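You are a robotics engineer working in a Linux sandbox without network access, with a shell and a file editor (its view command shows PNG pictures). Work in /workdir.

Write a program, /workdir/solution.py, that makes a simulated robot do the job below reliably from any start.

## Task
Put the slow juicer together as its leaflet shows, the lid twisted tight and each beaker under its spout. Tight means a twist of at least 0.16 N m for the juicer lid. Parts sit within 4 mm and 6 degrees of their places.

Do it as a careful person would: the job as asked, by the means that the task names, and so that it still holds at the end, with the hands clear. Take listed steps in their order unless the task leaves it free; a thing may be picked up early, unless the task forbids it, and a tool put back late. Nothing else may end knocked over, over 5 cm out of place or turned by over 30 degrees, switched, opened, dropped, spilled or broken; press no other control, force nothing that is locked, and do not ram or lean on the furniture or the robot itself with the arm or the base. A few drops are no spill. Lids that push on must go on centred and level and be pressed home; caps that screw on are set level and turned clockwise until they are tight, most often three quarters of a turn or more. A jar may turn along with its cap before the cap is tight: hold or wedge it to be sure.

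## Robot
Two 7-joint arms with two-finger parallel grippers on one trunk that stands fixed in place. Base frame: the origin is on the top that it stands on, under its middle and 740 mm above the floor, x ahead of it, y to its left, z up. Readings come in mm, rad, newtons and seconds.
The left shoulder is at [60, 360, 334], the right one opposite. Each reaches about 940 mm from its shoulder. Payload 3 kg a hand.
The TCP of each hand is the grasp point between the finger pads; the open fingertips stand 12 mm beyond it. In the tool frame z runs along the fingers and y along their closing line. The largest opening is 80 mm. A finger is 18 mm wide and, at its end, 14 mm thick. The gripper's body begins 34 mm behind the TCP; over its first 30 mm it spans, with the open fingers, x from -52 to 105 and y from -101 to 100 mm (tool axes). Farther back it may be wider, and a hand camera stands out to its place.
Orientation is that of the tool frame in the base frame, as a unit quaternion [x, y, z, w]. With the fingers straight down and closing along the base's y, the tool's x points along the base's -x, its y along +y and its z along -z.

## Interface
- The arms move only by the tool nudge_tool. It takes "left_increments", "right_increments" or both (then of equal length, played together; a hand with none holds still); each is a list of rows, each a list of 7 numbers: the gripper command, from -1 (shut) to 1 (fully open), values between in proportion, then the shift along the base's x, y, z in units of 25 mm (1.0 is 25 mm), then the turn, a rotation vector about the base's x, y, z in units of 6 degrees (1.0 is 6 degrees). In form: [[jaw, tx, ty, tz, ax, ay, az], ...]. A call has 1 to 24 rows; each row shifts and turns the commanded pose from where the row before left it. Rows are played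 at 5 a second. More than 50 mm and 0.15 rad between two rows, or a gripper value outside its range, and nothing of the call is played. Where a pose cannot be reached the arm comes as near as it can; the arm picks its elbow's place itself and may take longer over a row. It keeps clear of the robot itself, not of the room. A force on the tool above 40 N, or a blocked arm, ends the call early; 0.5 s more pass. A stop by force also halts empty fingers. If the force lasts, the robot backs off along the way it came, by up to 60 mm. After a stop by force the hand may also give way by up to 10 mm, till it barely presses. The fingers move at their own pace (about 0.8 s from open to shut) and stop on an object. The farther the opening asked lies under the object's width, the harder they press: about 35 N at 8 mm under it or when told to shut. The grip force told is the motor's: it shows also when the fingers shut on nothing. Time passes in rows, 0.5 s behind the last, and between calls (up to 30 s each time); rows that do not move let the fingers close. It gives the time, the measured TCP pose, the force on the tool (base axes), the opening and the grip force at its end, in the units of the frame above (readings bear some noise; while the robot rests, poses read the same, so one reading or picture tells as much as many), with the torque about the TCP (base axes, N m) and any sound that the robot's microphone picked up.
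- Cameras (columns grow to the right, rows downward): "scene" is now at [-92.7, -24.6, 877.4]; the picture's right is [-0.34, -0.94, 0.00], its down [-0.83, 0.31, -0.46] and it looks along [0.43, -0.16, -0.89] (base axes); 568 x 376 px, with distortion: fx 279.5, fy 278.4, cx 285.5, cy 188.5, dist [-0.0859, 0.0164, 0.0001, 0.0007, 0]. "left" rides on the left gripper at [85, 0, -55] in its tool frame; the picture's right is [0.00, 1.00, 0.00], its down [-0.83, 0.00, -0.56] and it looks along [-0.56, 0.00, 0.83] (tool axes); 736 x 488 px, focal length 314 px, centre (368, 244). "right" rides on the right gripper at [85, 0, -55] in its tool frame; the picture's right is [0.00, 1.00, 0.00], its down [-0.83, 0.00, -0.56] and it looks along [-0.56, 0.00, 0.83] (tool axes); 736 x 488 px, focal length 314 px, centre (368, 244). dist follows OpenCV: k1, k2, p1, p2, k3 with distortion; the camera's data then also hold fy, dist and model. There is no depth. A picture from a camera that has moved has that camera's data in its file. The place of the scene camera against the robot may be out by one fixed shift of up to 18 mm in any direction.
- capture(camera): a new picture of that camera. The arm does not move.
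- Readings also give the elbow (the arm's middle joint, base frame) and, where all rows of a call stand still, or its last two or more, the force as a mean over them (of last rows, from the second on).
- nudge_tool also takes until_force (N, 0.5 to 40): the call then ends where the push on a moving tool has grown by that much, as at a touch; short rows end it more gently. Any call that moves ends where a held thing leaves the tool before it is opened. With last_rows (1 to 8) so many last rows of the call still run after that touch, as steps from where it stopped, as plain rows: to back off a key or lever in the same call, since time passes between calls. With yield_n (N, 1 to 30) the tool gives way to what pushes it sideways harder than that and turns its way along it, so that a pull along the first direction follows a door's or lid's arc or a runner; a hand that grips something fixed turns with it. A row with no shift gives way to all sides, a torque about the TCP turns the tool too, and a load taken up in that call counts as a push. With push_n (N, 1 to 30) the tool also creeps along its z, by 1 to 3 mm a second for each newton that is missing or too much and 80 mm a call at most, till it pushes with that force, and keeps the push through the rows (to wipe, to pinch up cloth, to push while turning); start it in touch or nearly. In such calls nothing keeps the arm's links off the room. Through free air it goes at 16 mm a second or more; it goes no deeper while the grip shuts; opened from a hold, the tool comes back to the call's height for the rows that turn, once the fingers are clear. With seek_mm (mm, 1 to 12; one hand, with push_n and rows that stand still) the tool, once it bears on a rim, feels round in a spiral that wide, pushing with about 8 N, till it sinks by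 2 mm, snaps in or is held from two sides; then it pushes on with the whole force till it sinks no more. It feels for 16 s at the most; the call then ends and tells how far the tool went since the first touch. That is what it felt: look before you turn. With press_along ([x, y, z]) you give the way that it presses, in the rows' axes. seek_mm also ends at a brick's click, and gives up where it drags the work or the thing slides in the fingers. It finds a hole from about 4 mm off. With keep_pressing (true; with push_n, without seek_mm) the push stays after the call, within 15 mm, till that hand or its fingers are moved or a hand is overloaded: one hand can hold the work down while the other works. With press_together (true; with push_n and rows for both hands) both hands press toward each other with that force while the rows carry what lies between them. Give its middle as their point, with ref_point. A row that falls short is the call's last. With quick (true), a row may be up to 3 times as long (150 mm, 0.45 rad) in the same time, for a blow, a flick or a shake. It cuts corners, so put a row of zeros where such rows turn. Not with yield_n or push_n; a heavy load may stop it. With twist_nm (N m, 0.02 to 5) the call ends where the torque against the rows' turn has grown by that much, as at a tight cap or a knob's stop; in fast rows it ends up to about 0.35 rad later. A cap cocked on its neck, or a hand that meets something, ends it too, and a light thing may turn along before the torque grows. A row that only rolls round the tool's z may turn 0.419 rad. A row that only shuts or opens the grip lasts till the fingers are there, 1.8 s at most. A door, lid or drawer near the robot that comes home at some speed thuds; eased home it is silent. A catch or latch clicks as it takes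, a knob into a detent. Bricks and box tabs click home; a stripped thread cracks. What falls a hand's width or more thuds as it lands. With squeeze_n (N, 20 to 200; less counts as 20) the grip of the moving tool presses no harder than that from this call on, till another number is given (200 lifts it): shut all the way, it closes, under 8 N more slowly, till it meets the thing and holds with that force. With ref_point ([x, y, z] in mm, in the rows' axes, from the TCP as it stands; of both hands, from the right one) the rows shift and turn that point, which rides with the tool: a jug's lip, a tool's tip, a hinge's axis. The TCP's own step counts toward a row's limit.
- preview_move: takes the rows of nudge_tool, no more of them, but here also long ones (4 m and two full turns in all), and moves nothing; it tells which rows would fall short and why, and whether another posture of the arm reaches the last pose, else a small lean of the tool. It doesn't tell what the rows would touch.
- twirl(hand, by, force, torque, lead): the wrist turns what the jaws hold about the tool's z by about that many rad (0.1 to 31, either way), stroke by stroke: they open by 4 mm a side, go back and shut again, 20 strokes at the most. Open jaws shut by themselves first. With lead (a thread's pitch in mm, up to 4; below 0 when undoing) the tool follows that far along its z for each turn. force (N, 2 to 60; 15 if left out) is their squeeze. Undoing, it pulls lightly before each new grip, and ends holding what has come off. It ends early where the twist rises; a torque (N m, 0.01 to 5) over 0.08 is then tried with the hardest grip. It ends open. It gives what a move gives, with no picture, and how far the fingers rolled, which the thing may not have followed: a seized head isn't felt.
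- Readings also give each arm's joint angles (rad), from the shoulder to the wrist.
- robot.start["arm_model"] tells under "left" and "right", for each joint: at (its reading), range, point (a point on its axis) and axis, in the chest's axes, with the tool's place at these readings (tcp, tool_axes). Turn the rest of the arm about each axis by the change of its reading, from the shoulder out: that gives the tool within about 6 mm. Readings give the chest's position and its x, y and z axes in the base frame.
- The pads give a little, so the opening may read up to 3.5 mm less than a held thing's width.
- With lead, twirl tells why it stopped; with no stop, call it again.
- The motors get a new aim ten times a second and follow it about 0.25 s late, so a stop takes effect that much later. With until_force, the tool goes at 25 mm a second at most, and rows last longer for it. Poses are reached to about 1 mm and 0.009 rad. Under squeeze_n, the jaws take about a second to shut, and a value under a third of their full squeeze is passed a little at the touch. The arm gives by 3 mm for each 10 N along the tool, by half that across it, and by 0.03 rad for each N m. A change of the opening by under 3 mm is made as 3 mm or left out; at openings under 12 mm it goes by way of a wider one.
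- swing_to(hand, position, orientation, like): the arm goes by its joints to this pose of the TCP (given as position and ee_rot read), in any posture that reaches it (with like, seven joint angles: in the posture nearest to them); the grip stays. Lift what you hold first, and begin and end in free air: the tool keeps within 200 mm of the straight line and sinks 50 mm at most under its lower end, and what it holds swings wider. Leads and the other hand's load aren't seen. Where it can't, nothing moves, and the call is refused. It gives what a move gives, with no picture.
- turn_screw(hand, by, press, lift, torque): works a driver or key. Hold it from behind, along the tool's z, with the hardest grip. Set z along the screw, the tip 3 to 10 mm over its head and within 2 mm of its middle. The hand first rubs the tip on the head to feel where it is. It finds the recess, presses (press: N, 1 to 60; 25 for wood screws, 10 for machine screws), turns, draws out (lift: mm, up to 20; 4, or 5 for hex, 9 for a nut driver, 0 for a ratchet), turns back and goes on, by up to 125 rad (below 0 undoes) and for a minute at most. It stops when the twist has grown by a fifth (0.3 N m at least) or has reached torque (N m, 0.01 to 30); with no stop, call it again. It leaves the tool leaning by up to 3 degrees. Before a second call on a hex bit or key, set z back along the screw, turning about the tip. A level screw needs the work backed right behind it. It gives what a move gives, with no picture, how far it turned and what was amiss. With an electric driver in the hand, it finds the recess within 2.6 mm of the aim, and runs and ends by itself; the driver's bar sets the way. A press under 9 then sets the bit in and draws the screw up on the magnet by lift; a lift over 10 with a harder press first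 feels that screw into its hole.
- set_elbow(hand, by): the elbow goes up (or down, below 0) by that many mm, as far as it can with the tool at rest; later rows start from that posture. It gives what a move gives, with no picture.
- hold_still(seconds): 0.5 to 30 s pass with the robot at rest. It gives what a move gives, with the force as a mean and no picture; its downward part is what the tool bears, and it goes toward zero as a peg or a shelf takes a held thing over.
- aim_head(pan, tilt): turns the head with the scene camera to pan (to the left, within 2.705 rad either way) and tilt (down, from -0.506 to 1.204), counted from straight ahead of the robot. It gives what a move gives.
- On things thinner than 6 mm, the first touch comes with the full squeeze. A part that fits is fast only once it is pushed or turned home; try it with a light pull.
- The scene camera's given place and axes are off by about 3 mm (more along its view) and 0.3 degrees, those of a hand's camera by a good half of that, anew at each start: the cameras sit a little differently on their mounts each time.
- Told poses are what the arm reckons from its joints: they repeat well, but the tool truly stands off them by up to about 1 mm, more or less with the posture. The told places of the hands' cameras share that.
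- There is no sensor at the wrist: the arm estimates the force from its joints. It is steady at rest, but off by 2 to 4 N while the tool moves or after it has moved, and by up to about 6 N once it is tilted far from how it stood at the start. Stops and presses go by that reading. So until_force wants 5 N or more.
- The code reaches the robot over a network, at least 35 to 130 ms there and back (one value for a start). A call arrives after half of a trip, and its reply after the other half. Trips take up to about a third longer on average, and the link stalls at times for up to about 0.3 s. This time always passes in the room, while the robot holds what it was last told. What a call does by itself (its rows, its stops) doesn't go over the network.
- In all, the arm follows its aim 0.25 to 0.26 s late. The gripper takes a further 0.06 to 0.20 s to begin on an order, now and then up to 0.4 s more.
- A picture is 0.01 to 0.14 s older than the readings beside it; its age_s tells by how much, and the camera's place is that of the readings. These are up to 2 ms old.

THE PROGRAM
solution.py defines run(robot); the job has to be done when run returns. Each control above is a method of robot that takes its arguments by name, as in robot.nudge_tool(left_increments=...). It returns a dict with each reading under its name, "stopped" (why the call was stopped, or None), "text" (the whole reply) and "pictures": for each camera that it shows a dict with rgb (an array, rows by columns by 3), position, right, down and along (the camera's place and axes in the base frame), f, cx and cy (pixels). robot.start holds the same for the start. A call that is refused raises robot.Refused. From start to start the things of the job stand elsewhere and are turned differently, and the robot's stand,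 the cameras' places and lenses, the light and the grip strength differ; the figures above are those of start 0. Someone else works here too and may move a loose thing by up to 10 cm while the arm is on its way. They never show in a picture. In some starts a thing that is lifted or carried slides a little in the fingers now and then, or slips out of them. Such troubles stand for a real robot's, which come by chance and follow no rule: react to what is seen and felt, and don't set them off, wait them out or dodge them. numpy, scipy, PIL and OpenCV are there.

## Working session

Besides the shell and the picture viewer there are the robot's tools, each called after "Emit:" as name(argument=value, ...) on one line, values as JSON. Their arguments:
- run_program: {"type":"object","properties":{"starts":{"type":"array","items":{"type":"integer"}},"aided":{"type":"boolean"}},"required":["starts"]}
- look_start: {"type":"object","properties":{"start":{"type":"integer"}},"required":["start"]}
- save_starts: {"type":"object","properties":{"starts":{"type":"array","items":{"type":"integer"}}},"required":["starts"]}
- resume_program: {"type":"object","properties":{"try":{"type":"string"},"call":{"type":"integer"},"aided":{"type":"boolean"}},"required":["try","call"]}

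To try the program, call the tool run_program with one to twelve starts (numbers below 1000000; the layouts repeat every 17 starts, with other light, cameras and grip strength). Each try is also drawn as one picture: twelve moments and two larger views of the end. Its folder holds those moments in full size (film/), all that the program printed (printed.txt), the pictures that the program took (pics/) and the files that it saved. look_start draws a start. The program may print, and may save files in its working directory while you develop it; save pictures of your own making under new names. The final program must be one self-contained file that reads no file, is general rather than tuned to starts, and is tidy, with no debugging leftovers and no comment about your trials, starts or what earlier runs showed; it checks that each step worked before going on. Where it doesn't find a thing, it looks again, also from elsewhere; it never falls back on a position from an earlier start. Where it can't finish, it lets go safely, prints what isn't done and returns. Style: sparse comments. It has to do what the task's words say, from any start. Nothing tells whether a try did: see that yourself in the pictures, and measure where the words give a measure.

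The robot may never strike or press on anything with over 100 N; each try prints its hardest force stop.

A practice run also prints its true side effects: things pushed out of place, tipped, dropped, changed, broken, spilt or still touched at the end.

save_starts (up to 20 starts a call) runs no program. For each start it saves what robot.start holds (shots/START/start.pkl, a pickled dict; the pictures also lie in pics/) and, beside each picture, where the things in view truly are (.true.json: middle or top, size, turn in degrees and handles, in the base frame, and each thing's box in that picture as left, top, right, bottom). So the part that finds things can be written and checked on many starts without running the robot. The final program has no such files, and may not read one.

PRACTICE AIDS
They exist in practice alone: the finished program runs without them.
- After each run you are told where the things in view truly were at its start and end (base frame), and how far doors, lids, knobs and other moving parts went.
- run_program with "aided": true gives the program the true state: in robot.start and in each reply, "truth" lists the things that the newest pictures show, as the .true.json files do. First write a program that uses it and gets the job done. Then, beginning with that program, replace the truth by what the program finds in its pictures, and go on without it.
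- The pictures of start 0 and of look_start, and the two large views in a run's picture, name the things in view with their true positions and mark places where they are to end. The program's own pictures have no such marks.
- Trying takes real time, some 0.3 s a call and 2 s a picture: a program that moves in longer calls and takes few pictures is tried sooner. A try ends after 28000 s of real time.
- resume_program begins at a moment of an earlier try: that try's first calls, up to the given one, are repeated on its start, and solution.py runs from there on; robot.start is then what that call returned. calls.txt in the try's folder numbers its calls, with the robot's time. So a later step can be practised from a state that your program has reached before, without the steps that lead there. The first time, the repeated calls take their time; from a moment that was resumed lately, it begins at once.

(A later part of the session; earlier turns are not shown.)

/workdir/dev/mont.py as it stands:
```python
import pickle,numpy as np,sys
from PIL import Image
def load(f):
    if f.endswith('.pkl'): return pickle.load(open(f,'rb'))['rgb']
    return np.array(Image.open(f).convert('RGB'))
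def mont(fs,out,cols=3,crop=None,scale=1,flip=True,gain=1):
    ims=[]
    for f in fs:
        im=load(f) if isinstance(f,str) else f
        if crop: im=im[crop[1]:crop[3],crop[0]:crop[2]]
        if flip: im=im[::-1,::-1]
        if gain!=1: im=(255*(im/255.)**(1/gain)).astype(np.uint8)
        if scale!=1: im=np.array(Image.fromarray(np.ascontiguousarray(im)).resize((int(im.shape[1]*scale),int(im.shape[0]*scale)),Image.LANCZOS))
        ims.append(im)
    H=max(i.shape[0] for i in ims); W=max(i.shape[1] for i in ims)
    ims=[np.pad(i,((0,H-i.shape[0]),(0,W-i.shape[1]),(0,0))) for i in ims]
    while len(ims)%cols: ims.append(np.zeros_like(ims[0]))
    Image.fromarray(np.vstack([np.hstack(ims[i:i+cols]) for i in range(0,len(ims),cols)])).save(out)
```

Emit:
run_program(starts=[7], aided=true)

```text
start 7: the program ran to its end; ended at 83 s after 59 calls; force stops 0; side effects: none; picture: runs/010_start7/film.png
truly, at the start (base frame, mm): juicer base middle [351.0, -156.0, 67.0], turned -92.0 degrees; juice beaker middle [465.0, 317.0, 38.0], turned 160.0 degrees; foam strainer middle [212.0, 38.0, 12.0], turned 175.0 degrees; pulp beaker middle [312.0, 317.0, 40.0], turned 153.0 degrees; shaft seal middle [208.0, -79.0, 5.0], turned 8.0 degrees; wiper cage middle [135.0, 160.0, 29.0], turned -1.0 degrees; pusher middle [145.0, -255.0, 41.0], turned -129.0 degrees; auger middle [365.0, -459.0, 37.0], turned -130.0 degrees; juicing bowl middle [416.0, 129.0, 25.0], turned 3.0 degrees; hopper middle [444.0, -562.0, 18.0], turned -99.0 degrees; juicer lid middle [539.0, -276.0, 46.0], turned 102.0 degrees; juicer leaflet middle [636.0, 85.0, 133.0], turned -90.0 degrees
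truly, at the end (base frame, mm): juicer base middle [351.0, -156.0, 67.0], turned -92.0 degrees; juice beaker middle [465.0, 317.0, 38.0], turned 160.0 degrees; foam strainer middle [212.0, 38.0, 12.0], turned 175.0 degrees; pulp beaker middle [312.0, 317.0, 40.0], turned 153.0 degrees; shaft seal middle [208.0, -79.0, 5.0], turned 8.0 degrees; wiper cage middle [135.0, 160.0, 29.0], turned -1.0 degrees; pusher middle [145.0, -255.0, 41.0], turned -129.0 degrees; sieve cone middle [100.0, -499.0, 35.0], turned 9.0 degrees; auger middle [365.0, -459.0, 37.0], turned -130.0 degrees; juicing bowl middle [416.0, 129.0, 25.0], turned 3.0 degrees; hopper middle [444.0, -562.0, 18.0], turned -99.0 degrees; juicer lid middle [539.0, -276.0, 46.0], turned 102.0 degrees; juicer leaflet middle [636.0, 85.0, 133.0], turned -90.0 degrees
4, -0.04] 51.0
fix [0.4 0.1 0.3] [ 0.11 -0.04  0.12] [0.7, 0.5, -0.2] [-0.08, 0.08, -0.21] 51.9
fix [0.3 0.1 0.3] [-0.22  0.08 -0.35] [1.8, 0.3, 0.1] [-0.17, 0.17, -0.12] 52.7
fix [ 0.1 -0.9 -0.8] [0.15 0.07 0.12] [1.8, 0.9, -0.3] [-0.15, 0.3, -0.12] 53.6
slow [-0.5 -0.5 -0.8] [0.15 0.07 0.12] [1.7, 0.8, 0.0] [-0.08, 0.17, -0.12] 54.7
slow [-0.4 -0.9 -0.4] [0.15 0.07 0.12] [0.4, 0.5, 0.2] [-0.09, 0.12, -0.03] 55.7
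slow [-0.6 -0.5 -0.4] [0.15 0.07 0.12] [0.4, 1.0, 0.3] [-0.12, 0.07, -0.09] 56.8
swing [0.  0.  0.2] [ 0.16  0.16 -0.08] [1.6, 2.5, -1.6] [-0.2, 0.13, -0.08] 58.6
still [-0.1  0.1  0.1] [0.08 0.08 0.16] [1.7, 2.6, -1.4] [-0.21, 0.13, -0.08] 60.2
fix [-0.1  0.1  0.1] [0.08 0.08 0.16] [1.7, 2.5, -1.4] [-0.2, 0.13, -0.08] 61.1
fix [-0.1  0.   0.1] [ 0.   -0.49 -0.49] [1.3, 2.3, -1.4] [-0.2, 0.18, -0.07] 61.9
fix [0.  0.2 0.1] [-0.4   0.08  0.08] [1.0, 1.8, -1.6] [-0.18, 0.24, -0.16] 62.8
down [ 0.  -0.2 -0.2] [0.16 0.16 0.16] [0.3, 2.0, -1.9] [-0.16, -0.04, -0.08] 63.8
fix [ 0.  -0.1 -0.2] [0.24 0.24 0.16] [0.3, 2.0, -2.2] [-0.16, -0.04, -0.08] 64.6
fix [ 0.1 -0.1 -0.4] [-0.24 -0.08 -0.32] [0.3, 1.6, -1.4] [-0.06, -0.05, -0.16] 65.5
fix [ 0.2 -0.2  0.6] [-0.24 -0.08  0.32] [0.7, 1.0, -2.0] [-0.07, 0.16, -0.14] 66.3
slow [ 0.3 -0.5  0.6] [-0.24 -0.08  0.16] [0.5, 0.6, 0.4] [0.02, 0.07, -0.17] 67.4
slow [0.4 0.  0.1] [-0.08 -0.08  0.16] [0.3, 0.5, -0.1] [-0.02, 0.09, -0.09] 68.4
slow [ 0.3 -0.3  0.4] [-0.24 -0.08  0.16] [1.5, -0.4, -0.3] [-0.02, 0.05, -0.02] 69.4
swing [0.4 0.1 0.5] [-0.23  0.04 -0.04] [2.3, 0.1, -1.7] [-0.01, 0.12, -0.16] 71.9
still [ 0.4  0.  -0.5] [ 0.09 -0.13  0.08] [1.5, -0.2, -1.0] [0.05, 0.16, -0.2] 73.5
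fix [-0.8  0.3  0.6] [ 0.09 -0.13  0.08] [1.9, -0.8, -1.2] [0.05, 0.24, -0.11] 74.3
fix [ 0.5 -0.3  0. ] [-0.28  0.4  -0.04] [1.1, 0.2, -0.5] [0.07, 0.21, -0.17] 75.2
fix [ 0.5 -0.4 -0.2] [ 0.19 -0.27  0.08] [1.4, 0.4, -0.8] [-0.03, 0.23, -0.14] 76.0
down [-0.3  0.5 -0.4] [-0.05  0.36 -0.04] [0.1, 1.6, 0.6] [-0.05, 0.01, -0.07] 77.1
fix [-0.4  0.5  1.1] [-0.15 -0.21 -0.04] [-0.2, 1.1, 0.1] [0.1, -0.03, -0.16] 77.9
fix [ 0.4 -0.6 -0.1] [-0.15 -0.21 -0.04] [-0.3, 0.7, -0.2] [-0.01, 0.07, -0.1] 78.7
fix [ 0.1 -0.1 -0.1] [ 0.38  0.17 -0.04] [0.9, 1.1, -0.5] [-0.17, 0.07, -0.19] 79.6
slow [ 0.2 -0.4 -0.6] [ 0.4   0.28 -0.04] [0.5, 1.7, 0.2] [-0.12, 0.05, -0.1] 80.6
slow [-0.5 -0.1 -0.5] [ 0.38  0.17 -0.04] [1.3, 0.5, -0.3] [-0.11, 0.17, -0.15] 81.7
slow [-0.3 -0.6 -0.1] [ 0.4   0.28 -0.04] [0.6, 1.0, -0.9] [-0.08, 0.07, -0.14] 82.7
```

```bash
cd /workdir; head -8 runs/010_start7/printed.txt; ls runs/010_start7/*.pkl; python3 -c "
import sys,glob; sys.path.insert(0,'dev')
from mont import *
d='runs/010_start7/'
mont(sorted(glob.glob(d+'left*.pkl'))+sorted(glob.glob(d+'right*.pkl'))+[load(d+'scene.pkl')[::-1,::-1]],'pics/a.png',cols=3,scale=0.9)
"
```

```text
swing [-0.2  0.1 -0.5] [ 0.22 -0.08  0.01] [1.3, 2.0, -1.7] [-0.18, 0.28, -0.21] 45.8
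still [ 0.   0.5 -0.3] [0.15 0.07 0.12] [1.3, 2.1, -1.7] [-0.19, 0.28, -0.22] 47.5
fix [-0.1 -0.6 -0.1] [0.15 0.07 0.12] [1.6, 2.0, -1.8] [-0.14, 0.34, -0.24] 48.3
fix [0.1 0.8 0.8] [-0.47  0.05 -0.35] [2.4, 1.0, -1.8] [-0.15, 0.39, -0.19] 49.1
fix [-0.2 -0.6 -0.2] [ 0.11 -0.04  0.12] [1.4, 1.2, -1.9] [-0.06, 0.2, -0.28] 50.0
down [-0.1  0.2 -0.4] [ 0.11 -0.04  0.12] [0.8, 0.1, 0.5] [0.0, 0.14, -0.04] 51.0
fix [0.4 0.1 0.3] [ 0.11 -0.04  0.12] [0.7, 0.5, -0.2] [-0.08, 0.08, -0.21] 51.9
fix [0.3 0.1 0.3] [-0.22  0.08 -0.35] [1.8, 0.3, 0.1] [-0.17, 0.17, -0.12] 52.7
runs/010_start7/left0.pkl
runs/010_start7/left1.pkl
runs/010_start7/left2.pkl
runs/010_start7/left3.pkl
runs/010_start7/right0.pkl
runs/010_start7/right1.pkl
runs/010_start7/right2.pkl
runs/010_start7/right3.pkl
runs/010_start7/scene.pkl
```

View /workdir/pics/a.png

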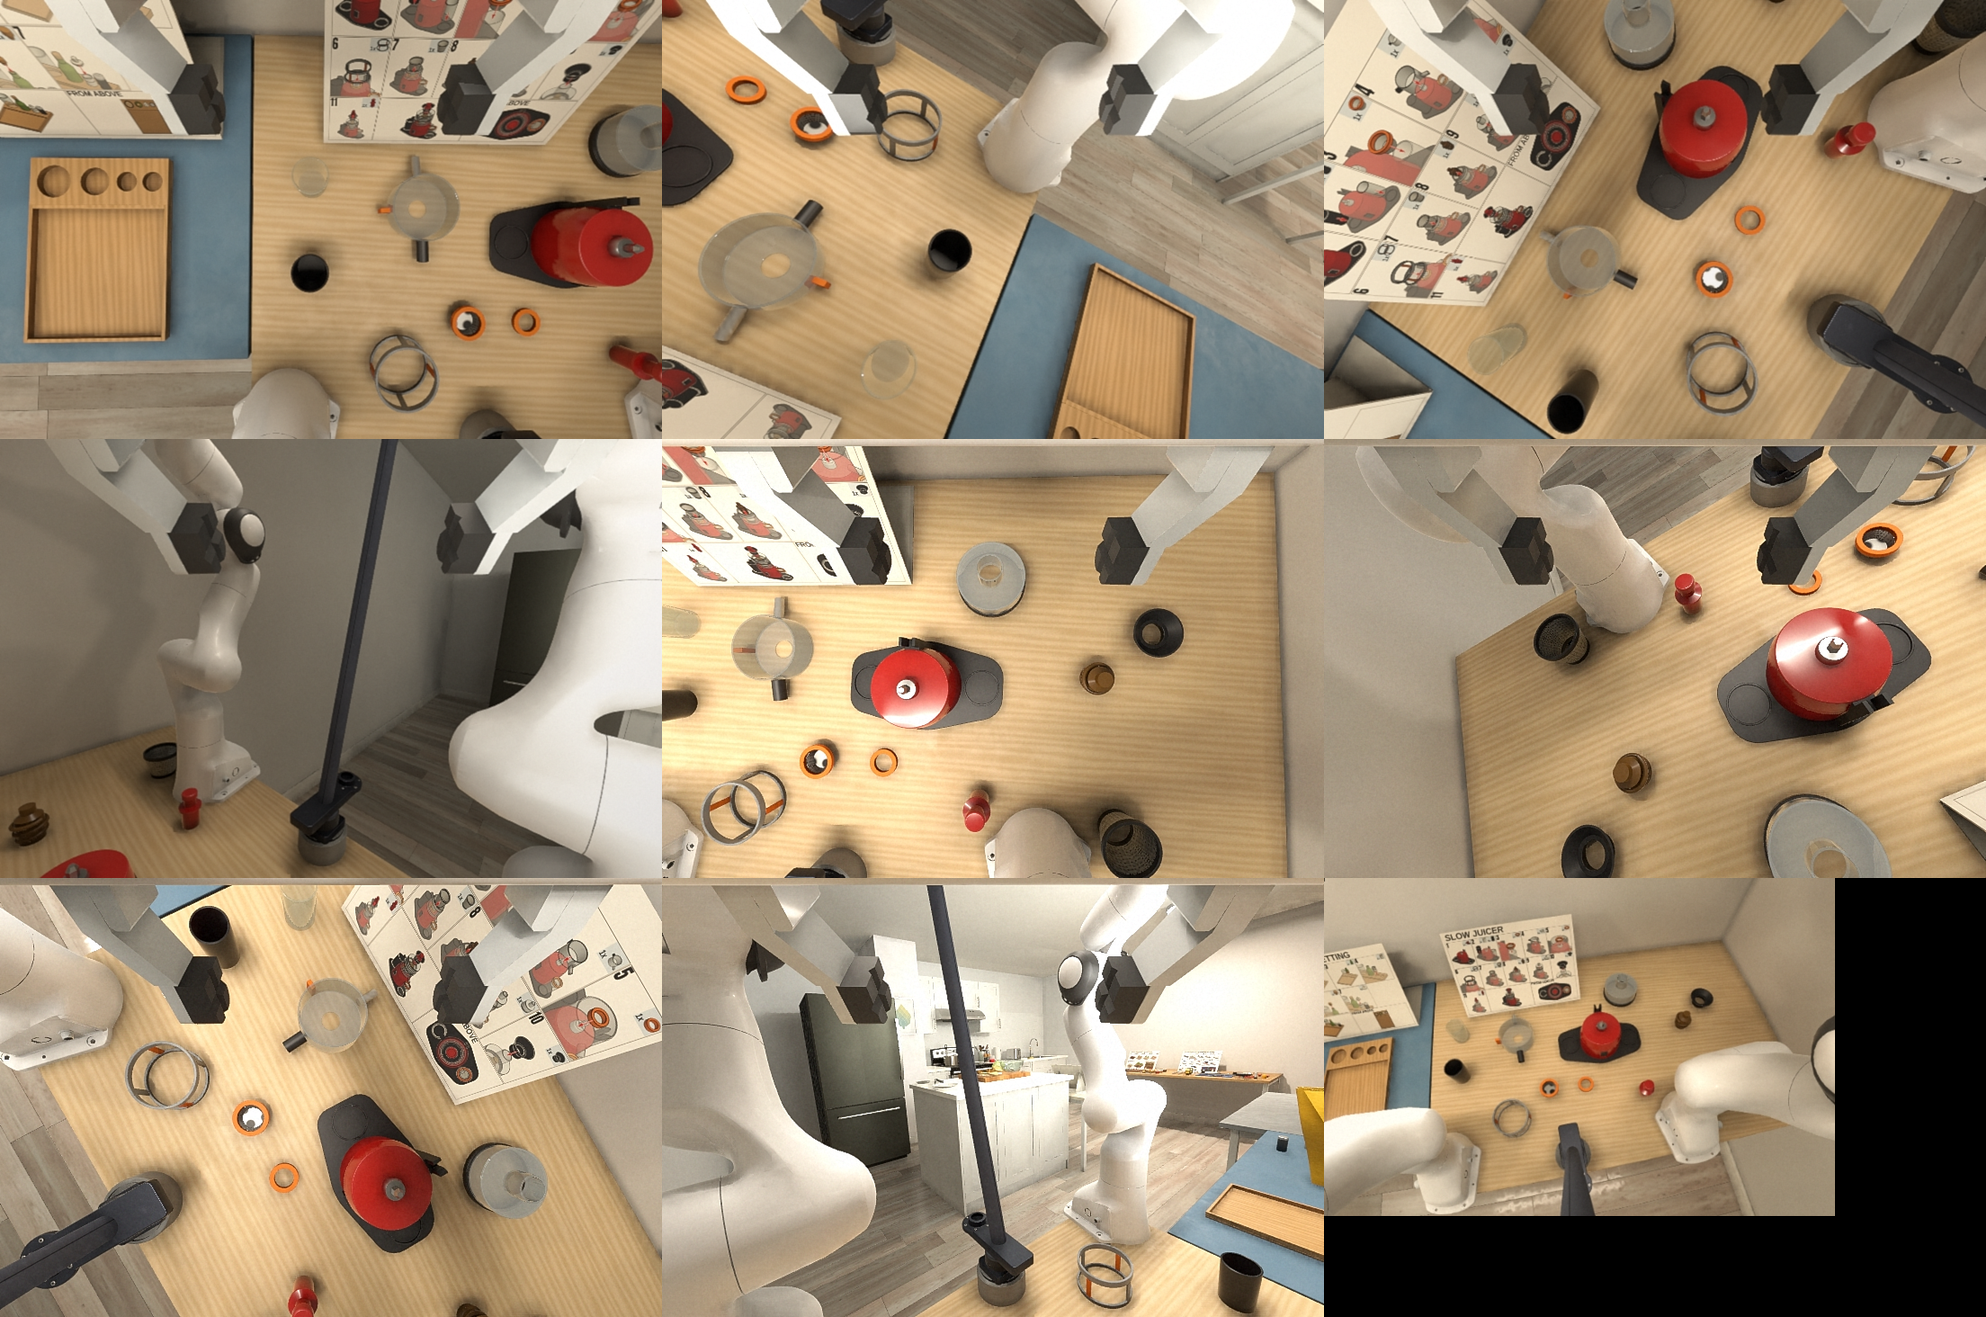

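```bash
mkdir -p /workdir/src; cd /workdir; cat > src/a_head.py <<'E'
"""Assembles the slow juicer in the order of its leaflet. Lengths are in mm, angles in rad."""
from dataclasses import dataclass, field

import cv2
import numpy as np
from scipy import ndimage, optimize
from scipy.spatial.transform import Rotation

DEG = np.pi / 180
UP = np.array([0.0, 0.0, 1.0])
HANDS = ("left", "right")


class Trouble(Exception):
    """A step did not work out."""


def rot(axis, angle):
    angle = np.asarray(angle, float)
    i, j = (axis + 1) % 3, (axis + 2) % 3
    m = np.zeros(angle.shape + (3, 3))
    m[..., axis, axis] = 1
    m[..., i, i] = m[..., j, j] = np.cos(angle)
    m[..., j, i] = np.sin(angle)
    m[..., i, j] = -np.sin(angle)
    return m


def turn_of(vector):
    return Rotation.from_rotvec(vector).as_matrix()


def vector_of(turn):
    return Rotation.from_matrix(turn).as_rotvec()


def wrap(angle, period=2 * np.pi):
    return (angle + period / 2) % period - period / 2


def norm(v):
    return np.linalg.norm(v, axis=-1)


def at_height(xy, z):
    return np.array([xy[0], xy[1], z], float)


def tool_frame(yaw, tilt=0.0):
    """Fingers down, the camera looking toward yaw; a positive tilt raises the camera."""
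    return rot(2, yaw) @ np.diag([-1.0, 1.0, -1.0]) @ rot(1, tilt)
E
cat > src/c_kin.py <<'E'


# ---------------------------------------------------------------- arm model
# The left arm is the mirror image of the right one.

MIRROR = {"left": np.array([1.0, -1.0, 1.0]), "right": np.ones(3)}
SHOULDER = np.array([60.0, -360.0, 334.0])
UPPER_ARM = np.array([82.5, 0.0, 316.0])
FOREARM = np.array([-82.5, 0.0, 384.0])
WRIST = np.array([-88.0, 0.0, 207.0])
JOINT_AXES = (2, 1, 2, 1, 2, 1, 2)
JOINT_LOW = np.array([-2.862, -1.727, -2.862, 0.105, -2.862, -0.575, -3.647])
JOINT_HIGH = np.array([2.862, 1.727, 2.862, 3.036, 2.862, 3.124, 2.076])
PARKED = np.array([0.0, -0.48, 0.0, 1.65, 0.0, 1.97, 0.0])

# Spheres (link, x, y, z, radius) round the links.
LINKS = np.array([
    (0, 0, 0, -290, 78), (0, -70, 0, -290, 85), (0, 0, 0, -225, 68), (0, 0, 0, -165, 62),
    (1, 0, -10, -110, 62), (1, 0, -50, -50, 58), (1, 0, -75, 0, 58), (1, 0, -25, 0, 58),
    (2, 0, 25, 0, 58), (2, 0, 75, 0, 58), (2, 0, 50, 55, 58), (2, 0, 10, 115, 60), (2, 0, 0, 170, 60),
    (3, 0, 0, 220, 60), (3, 25, 25, 270, 56), (3, 82, 60, 316, 54), (3, 82, 20, 316, 54),
    (4, 0, -20, 0, 54), (4, 0, -60, 0, 54), (4, -55, -30, 50, 54), (4, -82, 0, 100, 58),
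    (5, 0, 0, -225, 56), (5, 0, 45, -175, 44), (5, 0, 80, -125, 34), (5, 0, 88, -70, 38),
    (5, 0, 80, 0, 50), (5, 0, 30, 0, 50),
    (6, 0, 0, 0, 50), (6, -88, 0, -40, 47), (6, -88, 0, 10, 47),
    (7, 0, 0, -135, 47), (7, 0, 55, -125, 32), (7, 0, -55, -125, 32)], float)
PALM = np.array([(x, y, -51, 17) for x in (-11, 11) for y in np.linspace(-84, 84, 8)]
                + [(0, y, -80, 30) for y in np.linspace(-72, 72, 5)]
                + [(-38, 0, -62, 19), (90, 0, -62, 23), (55, 0, -88, 16)], float)
MAST = np.array([(0, 0, 50, 62), (10, 0, 120, 55)]
                + [(-20 - 100 * t, 0, 170 + 640 * t, 32) for t in np.linspace(0, 1, 14)]
                + [(-110, 0, 880, 90)], float)


def frames(hand, q):
    """Origins and axes of the eight link frames for postures q (n by 7); the last is the tool's."""
    axes, origin = np.tile(np.eye(3), (len(q), 1, 1)), np.tile(SHOULDER, (len(q), 1))
    all_axes, origins = [axes], [origin]
    for i, axis in enumerate(JOINT_AXES):
        if i in (3, 4, 6):
            origin = origin + axes @ {3: UPPER_ARM, 4: FOREARM, 6: WRIST}[i]
        axes = axes @ rot(axis, q[:, i])
        all_axes.append(axes)
        origins.append(origin)
    m = MIRROR[hand]
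    return np.stack(origins, 1) * m, np.stack(all_axes, 1) * np.outer(m, m)


def tool_pose(hand, q):
    origins, axes = frames(hand, np.atleast_2d(q))
    return origins[0, 7], axes[0, 7]


def postures(hand, position, axes, samples=48):
    """Postures that reach a tool pose, sampled along the last joint."""
    m = MIRROR[hand]
    q7 = np.linspace(JOINT_LOW[6], JOINT_HIGH[6], samples)
    r6 = axes * np.outer(m, m) @ rot(2, -q7)
    reach = position * m - r6 @ WRIST - SHOULDER
    l1, l2 = norm(UPPER_ARM), norm(FOREARM)
    found = []
    with np.errstate(invalid="ignore"):
        q4 = (np.arccos((norm(reach) ** 2 - l1 ** 2 - l2 ** 2) / (2 * l1 * l2))
              + np.arcsin(UPPER_ARM[0] / l1) - np.arcsin(FOREARM[0] / l2))
        v = rot(1, -q4) @ UPPER_ARM + FOREARM
        w = np.einsum("nij,ni->nj", r6, reach)
        for flip in (1, -1):
            q6 = flip * np.arccos(v[:, 2] / np.hypot(w[:, 0], w[:, 2])) - np.arctan2(w[:, 0], w[:, 2])
            q6 = wrap(q6 - 1.5) + 1.5
            u = np.einsum("nij,nj->ni", rot(1, q6), w)
            q5 = wrap(np.arctan2(v[:, 1], v[:, 0]) - np.arctan2(u[:, 1], u[:, 0]))
            r3 = r6 @ rot(1, -q6) @ rot(2, -q5) @ rot(1, -q4)
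            for s in (1, -1):
                found.append(np.stack([np.arctan2(s * r3[:, 1, 2], s * r3[:, 0, 2]), s * np.arccos(r3[:, 2, 2]),
                                       np.arctan2(s * r3[:, 2, 1], -s * r3[:, 2, 0]), q4, q5, q6, q7], 1))
        q = np.vstack(found)
        return q[joint_room(q) > 0]


def joint_room(q):
    return np.minimum(q - JOINT_LOW, JOINT_HIGH - q).min(-1)


def follow(hand, q, shift, turn=(0, 0, 0), steps=6):
    """Postures (steps by n by 7) along a straight tool move made with the least joint motion."""
    start, start_axes = (f[:, 7] for f in frames(hand, q))
    signs = np.where(np.array(JOINT_AXES) == 2, MIRROR[hand][1], 1.0)
    path = []
    for t in np.linspace(0, 1, steps + 1)[1:]:
        aim, aim_axes = start + t * np.asarray(shift), turn_of(t * np.asarray(turn)) @ start_axes
        for _ in range(2):
            origins, axes = frames(hand, q)
            spin = np.stack([axes[:, i + 1, :, a] for i, a in enumerate(JOINT_AXES)], 1) * signs[:, None]
            jacobian = np.concatenate([np.cross(spin, origins[:, 7:] - origins[:, 1:]) / 1000, spin], 2)
            twist = np.cross(axes[:, 7], aim_axes, axis=1).sum(2) / 2
            error = np.concatenate([(aim - origins[:, 7]) / 1000, twist], 1)
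            square = jacobian.transpose(0, 2, 1) @ jacobian + 1e-5 * np.eye(6)
            q = q + (jacobian @ np.linalg.solve(square, error[..., None]))[..., 0]
        lost = norm(frames(hand, q)[0][:, 7] - aim) > 2
        path.append(np.where(lost[:, None], JOINT_HIGH + 1, q))
    return np.array(path)


def awkwardness(hand, q):
    """Low for an upright elbow and joints far from their ends."""
    elbow = frames(hand, q)[0][:, 4]
    stretch = np.clip(0.9 - q[:, 3], 0, None)
    ends = (0.03 / np.clip(np.minimum(q - JOINT_LOW, JOINT_HIGH - q), 0.03, None)).sum(1)
    upright = SHOULDER[2] + norm(UPPER_ARM) * np.cos(np.hypot(q[:, 1], 0.25))
    return (0.25 * np.abs(q[:, [0, 2, 4]]).sum(1) + 0.15 * np.abs(q[:, 0] - q[:, 2]) + ends + 4 * stretch
            + np.clip(upright - elbow[:, 2], 0, None) / 100)


def link_spheres(hand, q):
    origins, axes = frames(hand, q)
    link = LINKS[:, 0].astype(int)
    return origins[:, link] + np.einsum("nkij,kj->nki", axes[:, link], LINKS[:, 1:4] * MIRROR[hand]), LINKS[:, 4]


def finger_spheres(opening):
    shape = [(-4, 7, 6, 6), (4, 7, 6, 6), (0, 7, -3, 9), (0, 17, -22, 11)]
    return np.array([(x, s * (opening / 2 + y), z, r) for x, y, z, r in shape for s in (1, -1)], float)


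def sphere_gap(a, ra, b, rb):
    square = (a ** 2).sum(-1)[..., :, None] + (b ** 2).sum(-1)[..., None, :] - 2 * a @ np.swapaxes(b, -1, -2)
    return (np.sqrt(np.maximum(square, 0)) - ra[:, None] - rb).min((-1, -2))


@dataclass
class Room:
    """What the arms keep clear of. Posts are upright cylinders (x, y, radius, top), listed by name."""
    front: float = 735.0
    side: float = -535.0
    leaflets: list = field(default_factory=lambda: [(-2000.0, 2000.0, 515.0)])
    posts: dict = field(default_factory=lambda: {"unseen": [(300.0, 0.0, 2000.0, 150.0)]})

    def gap(self, centres, radii, skip=()):
        x, y, z = np.moveaxis(centres, -1, 0)
        gap = np.minimum(self.front - x, y - self.side) - 10
        for right, left, foot in self.leaflets:
            face = 0.81 * (foot - x) + 0.586 * z
            gap = np.minimum(gap, np.maximum.reduce([face, right - y, y - left, z - 268]) - 4)
        for name, posts in self.posts.items():
            for px, py, radius, top in () if name in skip else posts:
                out, over = np.hypot(x - px, y - py) - radius, z - top
                gap = np.minimum(gap, np.hypot(out.clip(0), over.clip(0)) + np.maximum(out, over).clip(None, 0))
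        return (gap - radii).min(-1)


def clearance(room, hand, q, other_q, carried, skip=()):
    """Free distance of each posture from the room and the robot. carried: spheres in the tool frame."""
    other = HANDS[1 - HANDS.index(hand)]
    links, link_radii = link_spheres(hand, q)
    origins, axes = frames(hand, q)
    tool = np.vstack([PALM, carried])
    tool_centres = origins[:, 7:] + tool[:, :3] @ axes[:, 7].transpose(0, 2, 1)
    centres, radii = np.concatenate([links, tool_centres], 1), np.concatenate([link_radii, tool[:, 3]])
    link = np.concatenate([LINKS[:, 0], np.full(len(tool), 8)])

    other_links, other_radii = link_spheres(other, other_q[None])
    other_tcp, other_axes = tool_pose(other, other_q)
    other_tool = np.vstack([PALM, finger_spheres(80)])
    fixed = np.vstack([other_links[0], other_tcp + other_tool[:, :3] @ other_axes.T, MAST[:, :3]])
    fixed_radii = np.concatenate([other_radii, other_tool[:, 3], MAST[:, 3]])

    moving, outer, column = link >= 2, link >= 5, link <= 2
    palm = moving & (np.arange(len(link)) < len(LINKS) + len(PALM))
    return np.minimum.reduce([
        room.gap(centres[:, moving], radii[moving] + 8 * (link[moving] < 8), skip),
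        (centres[:, palm, 2] - radii[palm]).min(1),
        sphere_gap(centres[:, moving], radii[moving], fixed, fixed_radii) - 12,
        sphere_gap(centres[:, outer], radii[outer], centres[:, column], radii[column]) - 4,
        sphere_gap(centres[:, link == 8], radii[link == 8], centres[:, link == 3], radii[link == 3]) - 4])
E
cat > src/d_rig.py <<'E'


# ---------------------------------------------------------------- moving

class Rig:
    """The robot's controls, with planning round what is known of the room."""

    def __init__(self, robot):
        self.robot = robot
        self.state = robot.start
        self.room = Room()
        self.jaw = {hand: 80.0 for hand in HANDS}
        self.load = {hand: np.zeros((0, 4)) for hand in HANDS}
        self.aim = {hand: self.pose(hand) for hand in HANDS}
        self.random = np.random.default_rng(0)

    def read(self, hand, name):
        return np.array(self.state[f"{hand}_{name}"], float)

    def pose(self, hand):
        return self.read(hand, "position"), Rotation.from_quat(self.read(hand, "ee_rot")).as_matrix()

    def joints(self, hand):
        return self.read(hand, "joint angles")

    def call(self, control, **arguments):
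        reply = getattr(self.robot, control)(**arguments)
        if "left_position" in reply:
            self.state = reply
        return reply

    def rows(self, hand, shift, turn, step):
        count = int(max(1, np.ceil(norm(shift) / step), np.ceil(norm(turn) / 0.14)))
        row = [self.jaw[hand] / 40 - 1, *(shift / count / 25), *(turn / count / (6 * DEG))]
        return [[float(v) for v in row]] * count

    def glide(self, hand, position, axes=None, step=40.0, **options):
        """Moves the tool in a straight line. Returns why it stopped early, or None."""
        start, start_axes = self.aim[hand]
        axes = start_axes if axes is None else axes
        rows = self.rows(hand, position - start, vector_of(axes @ start_axes.T), step)
        for i in range(0, len(rows), 24):
            stopped = self.call("nudge_tool", **{f"{hand}_increments": rows[i:i + 24]}, **options)["stopped"]
            if stopped:
                break
        self.aim[hand] = position, axes
        if stopped or "push_n" in options or norm(self.pose(hand)[0] - position) > 6:
            self.aim[hand] = self.pose(hand)
        return stopped

    def shift(self, hand, by, **options):
        return self.glide(hand, self.aim[hand][0] + by, **options)

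    def set_jaws(self, hand, opening, squeeze=200):
        self.jaw[hand] = float(np.clip(opening, 0, 80))
        self.glide(hand, self.aim[hand][0], squeeze_n=squeeze)
        return float(self.read(hand, "opening"))

    def free(self, hand, q, carried=None, skip=()):
        if carried is None:
            carried = np.vstack([finger_spheres(self.read(hand, "opening")), self.load[hand]])
        gap = clearance(self.room, hand, q, self.joints(HANDS[1 - HANDS.index(hand)]), carried, skip)
        return np.where(joint_room(q) > 0.015, gap, -100.0)

    def passable(self, hand, a, b):
        """Whether a plain swing of the joints from a to b is clear and stays near the straight line."""
        t = np.linspace(0, 1, int(np.abs(b - a).max() / 0.05) + 3)[:, None]
        q = a + t * (b - a)
        origins, axes = frames(hand, q)
        tcp = origins[:, 7]
        if norm(tcp - tcp[0] - t * (tcp[-1] - tcp[0])).max() > 170 or tcp[:, 2].min() < min(tcp[[0, -1], 2]) - 35:
            return False
        if axes[:, 7, 2, 2].max() > -0.4:
            return False
        gap = self.free(hand, q)
        ramp = 30 * np.abs(b - a).max()
        needed = np.minimum(20, np.minimum(gap[0] - 2 + ramp * t[:, 0], gap[-1] - 2 + ramp * (1 - t[:, 0])))
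        return bool((gap >= needed).all())

    def route(self, hand, start, goal):
        """Postures to swing through, found with two growing trees."""
        if self.passable(hand, start, goal):
            return [goal]
        trees = [[[start]], [[goal]]]
        for attempt in range(600):
            spread = 0.15 + attempt / 400
            between = start + self.random.random() * (goal - start)
            q = between + self.random.random() * 0.7 * (PARKED - between) + self.random.normal(0, spread, 7)
            if self.free(hand, q[None])[0] < 25:
                continue
            joined = []
            for tree in trees:
                near = sorted(tree, key=lambda path: norm(path[-1] - q) + len(path))[:3]
                path = next((path for path in near if self.passable(hand, path[-1], q)), None)
                if path:
                    tree.append(path + [q])
                    joined.append(path)
            if len(joined) == 2:
                return joined[0][1:] + [q] + joined[1][::-1]
        return None

    def travel(self, hand, goal):
        """Swings to a posture. Returns whether the arm got there."""
        for _ in range(4):
            route = self.route(hand, self.joints(hand), goal)
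            if route is None:
                return False
            for q in route:
                position, axes = tool_pose(hand, q)
                try:
                    reply = self.call("swing_to", hand=hand, position=position.tolist(), like=q.tolist(),
                                      orientation=Rotation.from_matrix(axes).as_quat().tolist())
                except self.robot.Refused as e:
                    debug("refused", hand, q, position, e)
                    if len(route) == 1:
                        return False
                    break
                self.aim[hand] = self.pose(hand) if reply["stopped"] else (position, axes)
                if reply["stopped"]:
                    raise Trouble(f"a swing of the {hand} arm {reply['stopped']}")
                if np.abs(self.joints(hand) - q).max() > 0.15:
                    debug("posture differs", hand, q, self.joints(hand))
                    if q is not route[-1]:
                        break
            else:
                return True
        return False

    def reach(self, hand, position, axes):
        """Swings to a tool pose in a comfortable posture."""
        q = postures(hand, position, axes)
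        if len(q):
            q = q[self.free(hand, q) > 10]
        if not len(q):
            return False
        cost = awkwardness(hand, q) + 0.1 * norm(q - self.joints(hand))
        return any(self.travel(hand, q[i]) for i in np.argsort(cost)[:3])

    def park(self, hand):
        if np.abs(self.joints(hand) - PARKED).max() > 0.3 and not self.travel(hand, PARKED):
            raise Trouble(f"the {hand} arm found no way to its rest")
E
cat > src/dbg.py <<'E'


import pickle
np.set_printoptions(precision=2, suppress=True, linewidth=200)


def debug(*a):
    print(*a)
E
cat > src/x_survey.py <<'E'

def camera_over(spot, yaw, tilt):
    axes = tool_frame(yaw, tilt)
    return spot - axes @ [85, 0, -55], axes

def run(robot):
    rig = Rig(robot)
    pics = []
    def snap(c):
        r = robot.capture(camera=c); p = dict(r['pictures'][c]); p['truth'] = r.get('truth'); p['hand'] = c; p['state'] = {k: v for k, v in rig.state.items() if k.startswith(c)}
        pics.append(p)
    for h in sorted(HANDS, key=lambda h: -rig.pose(h)[0][2]):
        rig.park(h)
    snap('scene')
    for h in HANDS:
        m = MIRROR[h]
        snap(h)
        for spot, yaw, tilt in [((390, -330, 500), 0, 32), ((470, -330, 450), 80, 22), ((440, -330, 430), 165, 15), ((290, -30, 470), 50, 28)]:
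            ok = rig.reach(h, *camera_over(np.array(spot) * m, yaw * DEG * m[1], tilt * DEG))
            print(h, spot, ok, rig.joints(h), rig.state['time'])
            if ok: snap(h)
        rig.park(h)
    pickle.dump(pics, open('survey.pkl', 'wb'))
E
cat src/a_head.py src/dbg.py src/c_kin.py src/d_rig.py src/x_survey.py > solution.py
cat > dev/t4.py <<'E'
import sys,time; sys.path.insert(0,'.')
from solution import *
print(tool_pose('left',PARKED))
class R:
    class Refused(Exception): pass
for s in range(17):
    st=pickle.load(open(f'shots/{s}/start.pkl','rb'))
    r=R(); r.start=st; rig=Rig(r)
    out=[]
    for h in HANDS:
        t=time.time(); ro=rig.route(h,rig.joints(h),PARKED)
        out.append((np.abs(tool_pose(h,rig.joints(h))[0]-rig.pose(h)[0]).max().round(1),rig.free(h,rig.joints(h)[None]).round(),ro and len(ro),round(time.time()-t,2)))
    print(s,out)
for h in HANDS:
    m=MIRROR[h]
    for spot, yaw, tilt in [((390, -330, 500), 0, 32), ((470, -330, 450), 80, 22), ((440, -330, 430), 165, 15), ((290, -30, 470), 50, 28)]:
        p,a=camera_over(np.array(spot) * m, yaw * DEG * m[1], tilt * DEG)
        q=postures(h,p,a); g=rig.free(h,q); c=awkwardness(h,q); i=np.where(g>10,c,99).argmin(); print(h,p,q[i],g[i],c[i])
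        f=follow(h,q[i:i+1],[0,0,-100],[0,0,0.3]); print(tool_pose(h,f[-1,0])[0]-p,vector_of(tool_pose(h,f[-1,0])[1]@a.T))
E
python3 dev/t4.py
```

```text
(array([396.97, 360.  , 671.31]), array([[-1., -0.,  0.],
       [-0.,  1., -0.],
       [-0., -0., -1.]]))
0 [(np.float64(0.8), array([116.]), 1, 0.0), (np.float64(0.9), array([-26.]), 1, 0.0)]
1 [(np.float64(0.2), array([118.]), 1, 0.0), (np.float64(0.9), array([87.]), 1, 0.0)]
2 [(np.float64(0.3), array([75.]), 1, 0.0), (np.float64(0.2), array([48.]), 1, 0.0)]
3 [(np.float64(0.6), array([103.]), 1, 0.0), (np.float64(0.4), array([54.]), 1, 0.0)]
4 [(np.float64(0.8), array([118.]), 1, 0.0), (np.float64(0.5), array([54.]), 1, 0.0)]
5 [(np.float64(0.4), array([118.]), 1, 0.0), (np.float64(0.4), array([78.]), 1, 0.0)]
6 [(np.float64(0.1), array([82.]), 1, 0.0), (np.float64(0.7), array([-95.]), 1, 0.0)]
7 [(np.float64(0.5), array([118.]), 1, 0.0), (np.float64(0.7), array([55.]), 1, 0.0)]
8 [(np.float64(0.2), array([118.]), 1, 0.0), (np.float64(0.7), array([-6.]), 1, 0.0)]
9 [(np.float64(0.5), array([118.]), 1, 0.0), (np.float64(0.6), array([96.]), 1, 0.0)]
10 [(np.float64(0.7), array([118.]), 1, 0.0), (np.float64(0.4), array([44.]), 1, 0.0)]
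11 [(np.float64(0.6), array([23.]), 1, 0.0), (np.float64(0.2), array([40.]), 1, 0.0)]
12 [(np.float64(0.6), array([33.]), 1, 0.0), (np.float64(0.1), array([22.]), 1, 0.0)]
13 [(np.float64(0.8), array([57.]), 1, 0.0), (np.float64(0.5), array([-26.]), 1, 0.0)]
14 [(np.float64(0.6), array([118.]), 1, 0.0), (np.float64(0.3), array([63.]), 1, 0.0)]
15 [(np.float64(0.3), array([118.]), 1, 0.0), (np.float64(1.1), array([-11.]), 1, 0.0)]
16 [(np.float64(0.4), array([118.]), 1, 0.0), (np.float64(0.5), array([84.]), 1, 0.0)]
left [432.94 330.   408.31] [-0.28 -0.21  0.31  2.06  0.07  1.84  0.01] 106.17141309392844 0.37638384166972993
[  -0.   -0. -100.] [-0.  -0.   0.3]
left [480.11 272.68 367.16] [ 0.22 -0.28  0.12  2.27 -0.31  1.35 -0.97] 118.0 0.29739703837937503
[  -0.    0. -100.] [ 0.  -0.   0.3]
left [374.44 312.43 354.87] [ 0.13 -0.94  0.07  2.85 -0.06  0.99 -2.67] 87.48161424666893 0.3593966567954502
[  -0.   -0. -100.] [-0.   0.   0.3]
left [321.64  -7.71 381.53] [ 1.9   1.68 -2.22  1.74  1.03  2.55 -1.09] -78.09790387769604 2.762144259333124
[  -0.    0. -100.] [-0.   0.   0.3]
right [ 432.94 -330.    408.31] [-0.28 -0.21  0.31  2.06  0.07  1.84  0.01] 64.69834312593969 0.37638384166972993
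[  -0.   -0. -100.] [ 0.  -0.   0.3]
right [ 480.11 -272.68  367.16] [ 0.22 -0.28  0.12  2.27 -0.31  1.35 -0.97] 54.43322820565129 0.29739703837937503
[  -0.   -0. -100.] [ 0.  -0.   0.3]
right [ 374.44 -312.43  354.87] [ 0.13 -0.94  0.07  2.85 -0.06  0.99 -2.67] 23.307697997694277 0.3593966567954502
[   0.   -0. -100.] [-0.  -0.   0.3]
right [321.64   7.71 381.53] [-0.56 -0.08  1.47  1.9   0.08  1.74  0.01] 25.204334362393524 0.9573578063485559
[  -0.   -0. -100.] [-0.  -0.   0.3]
```

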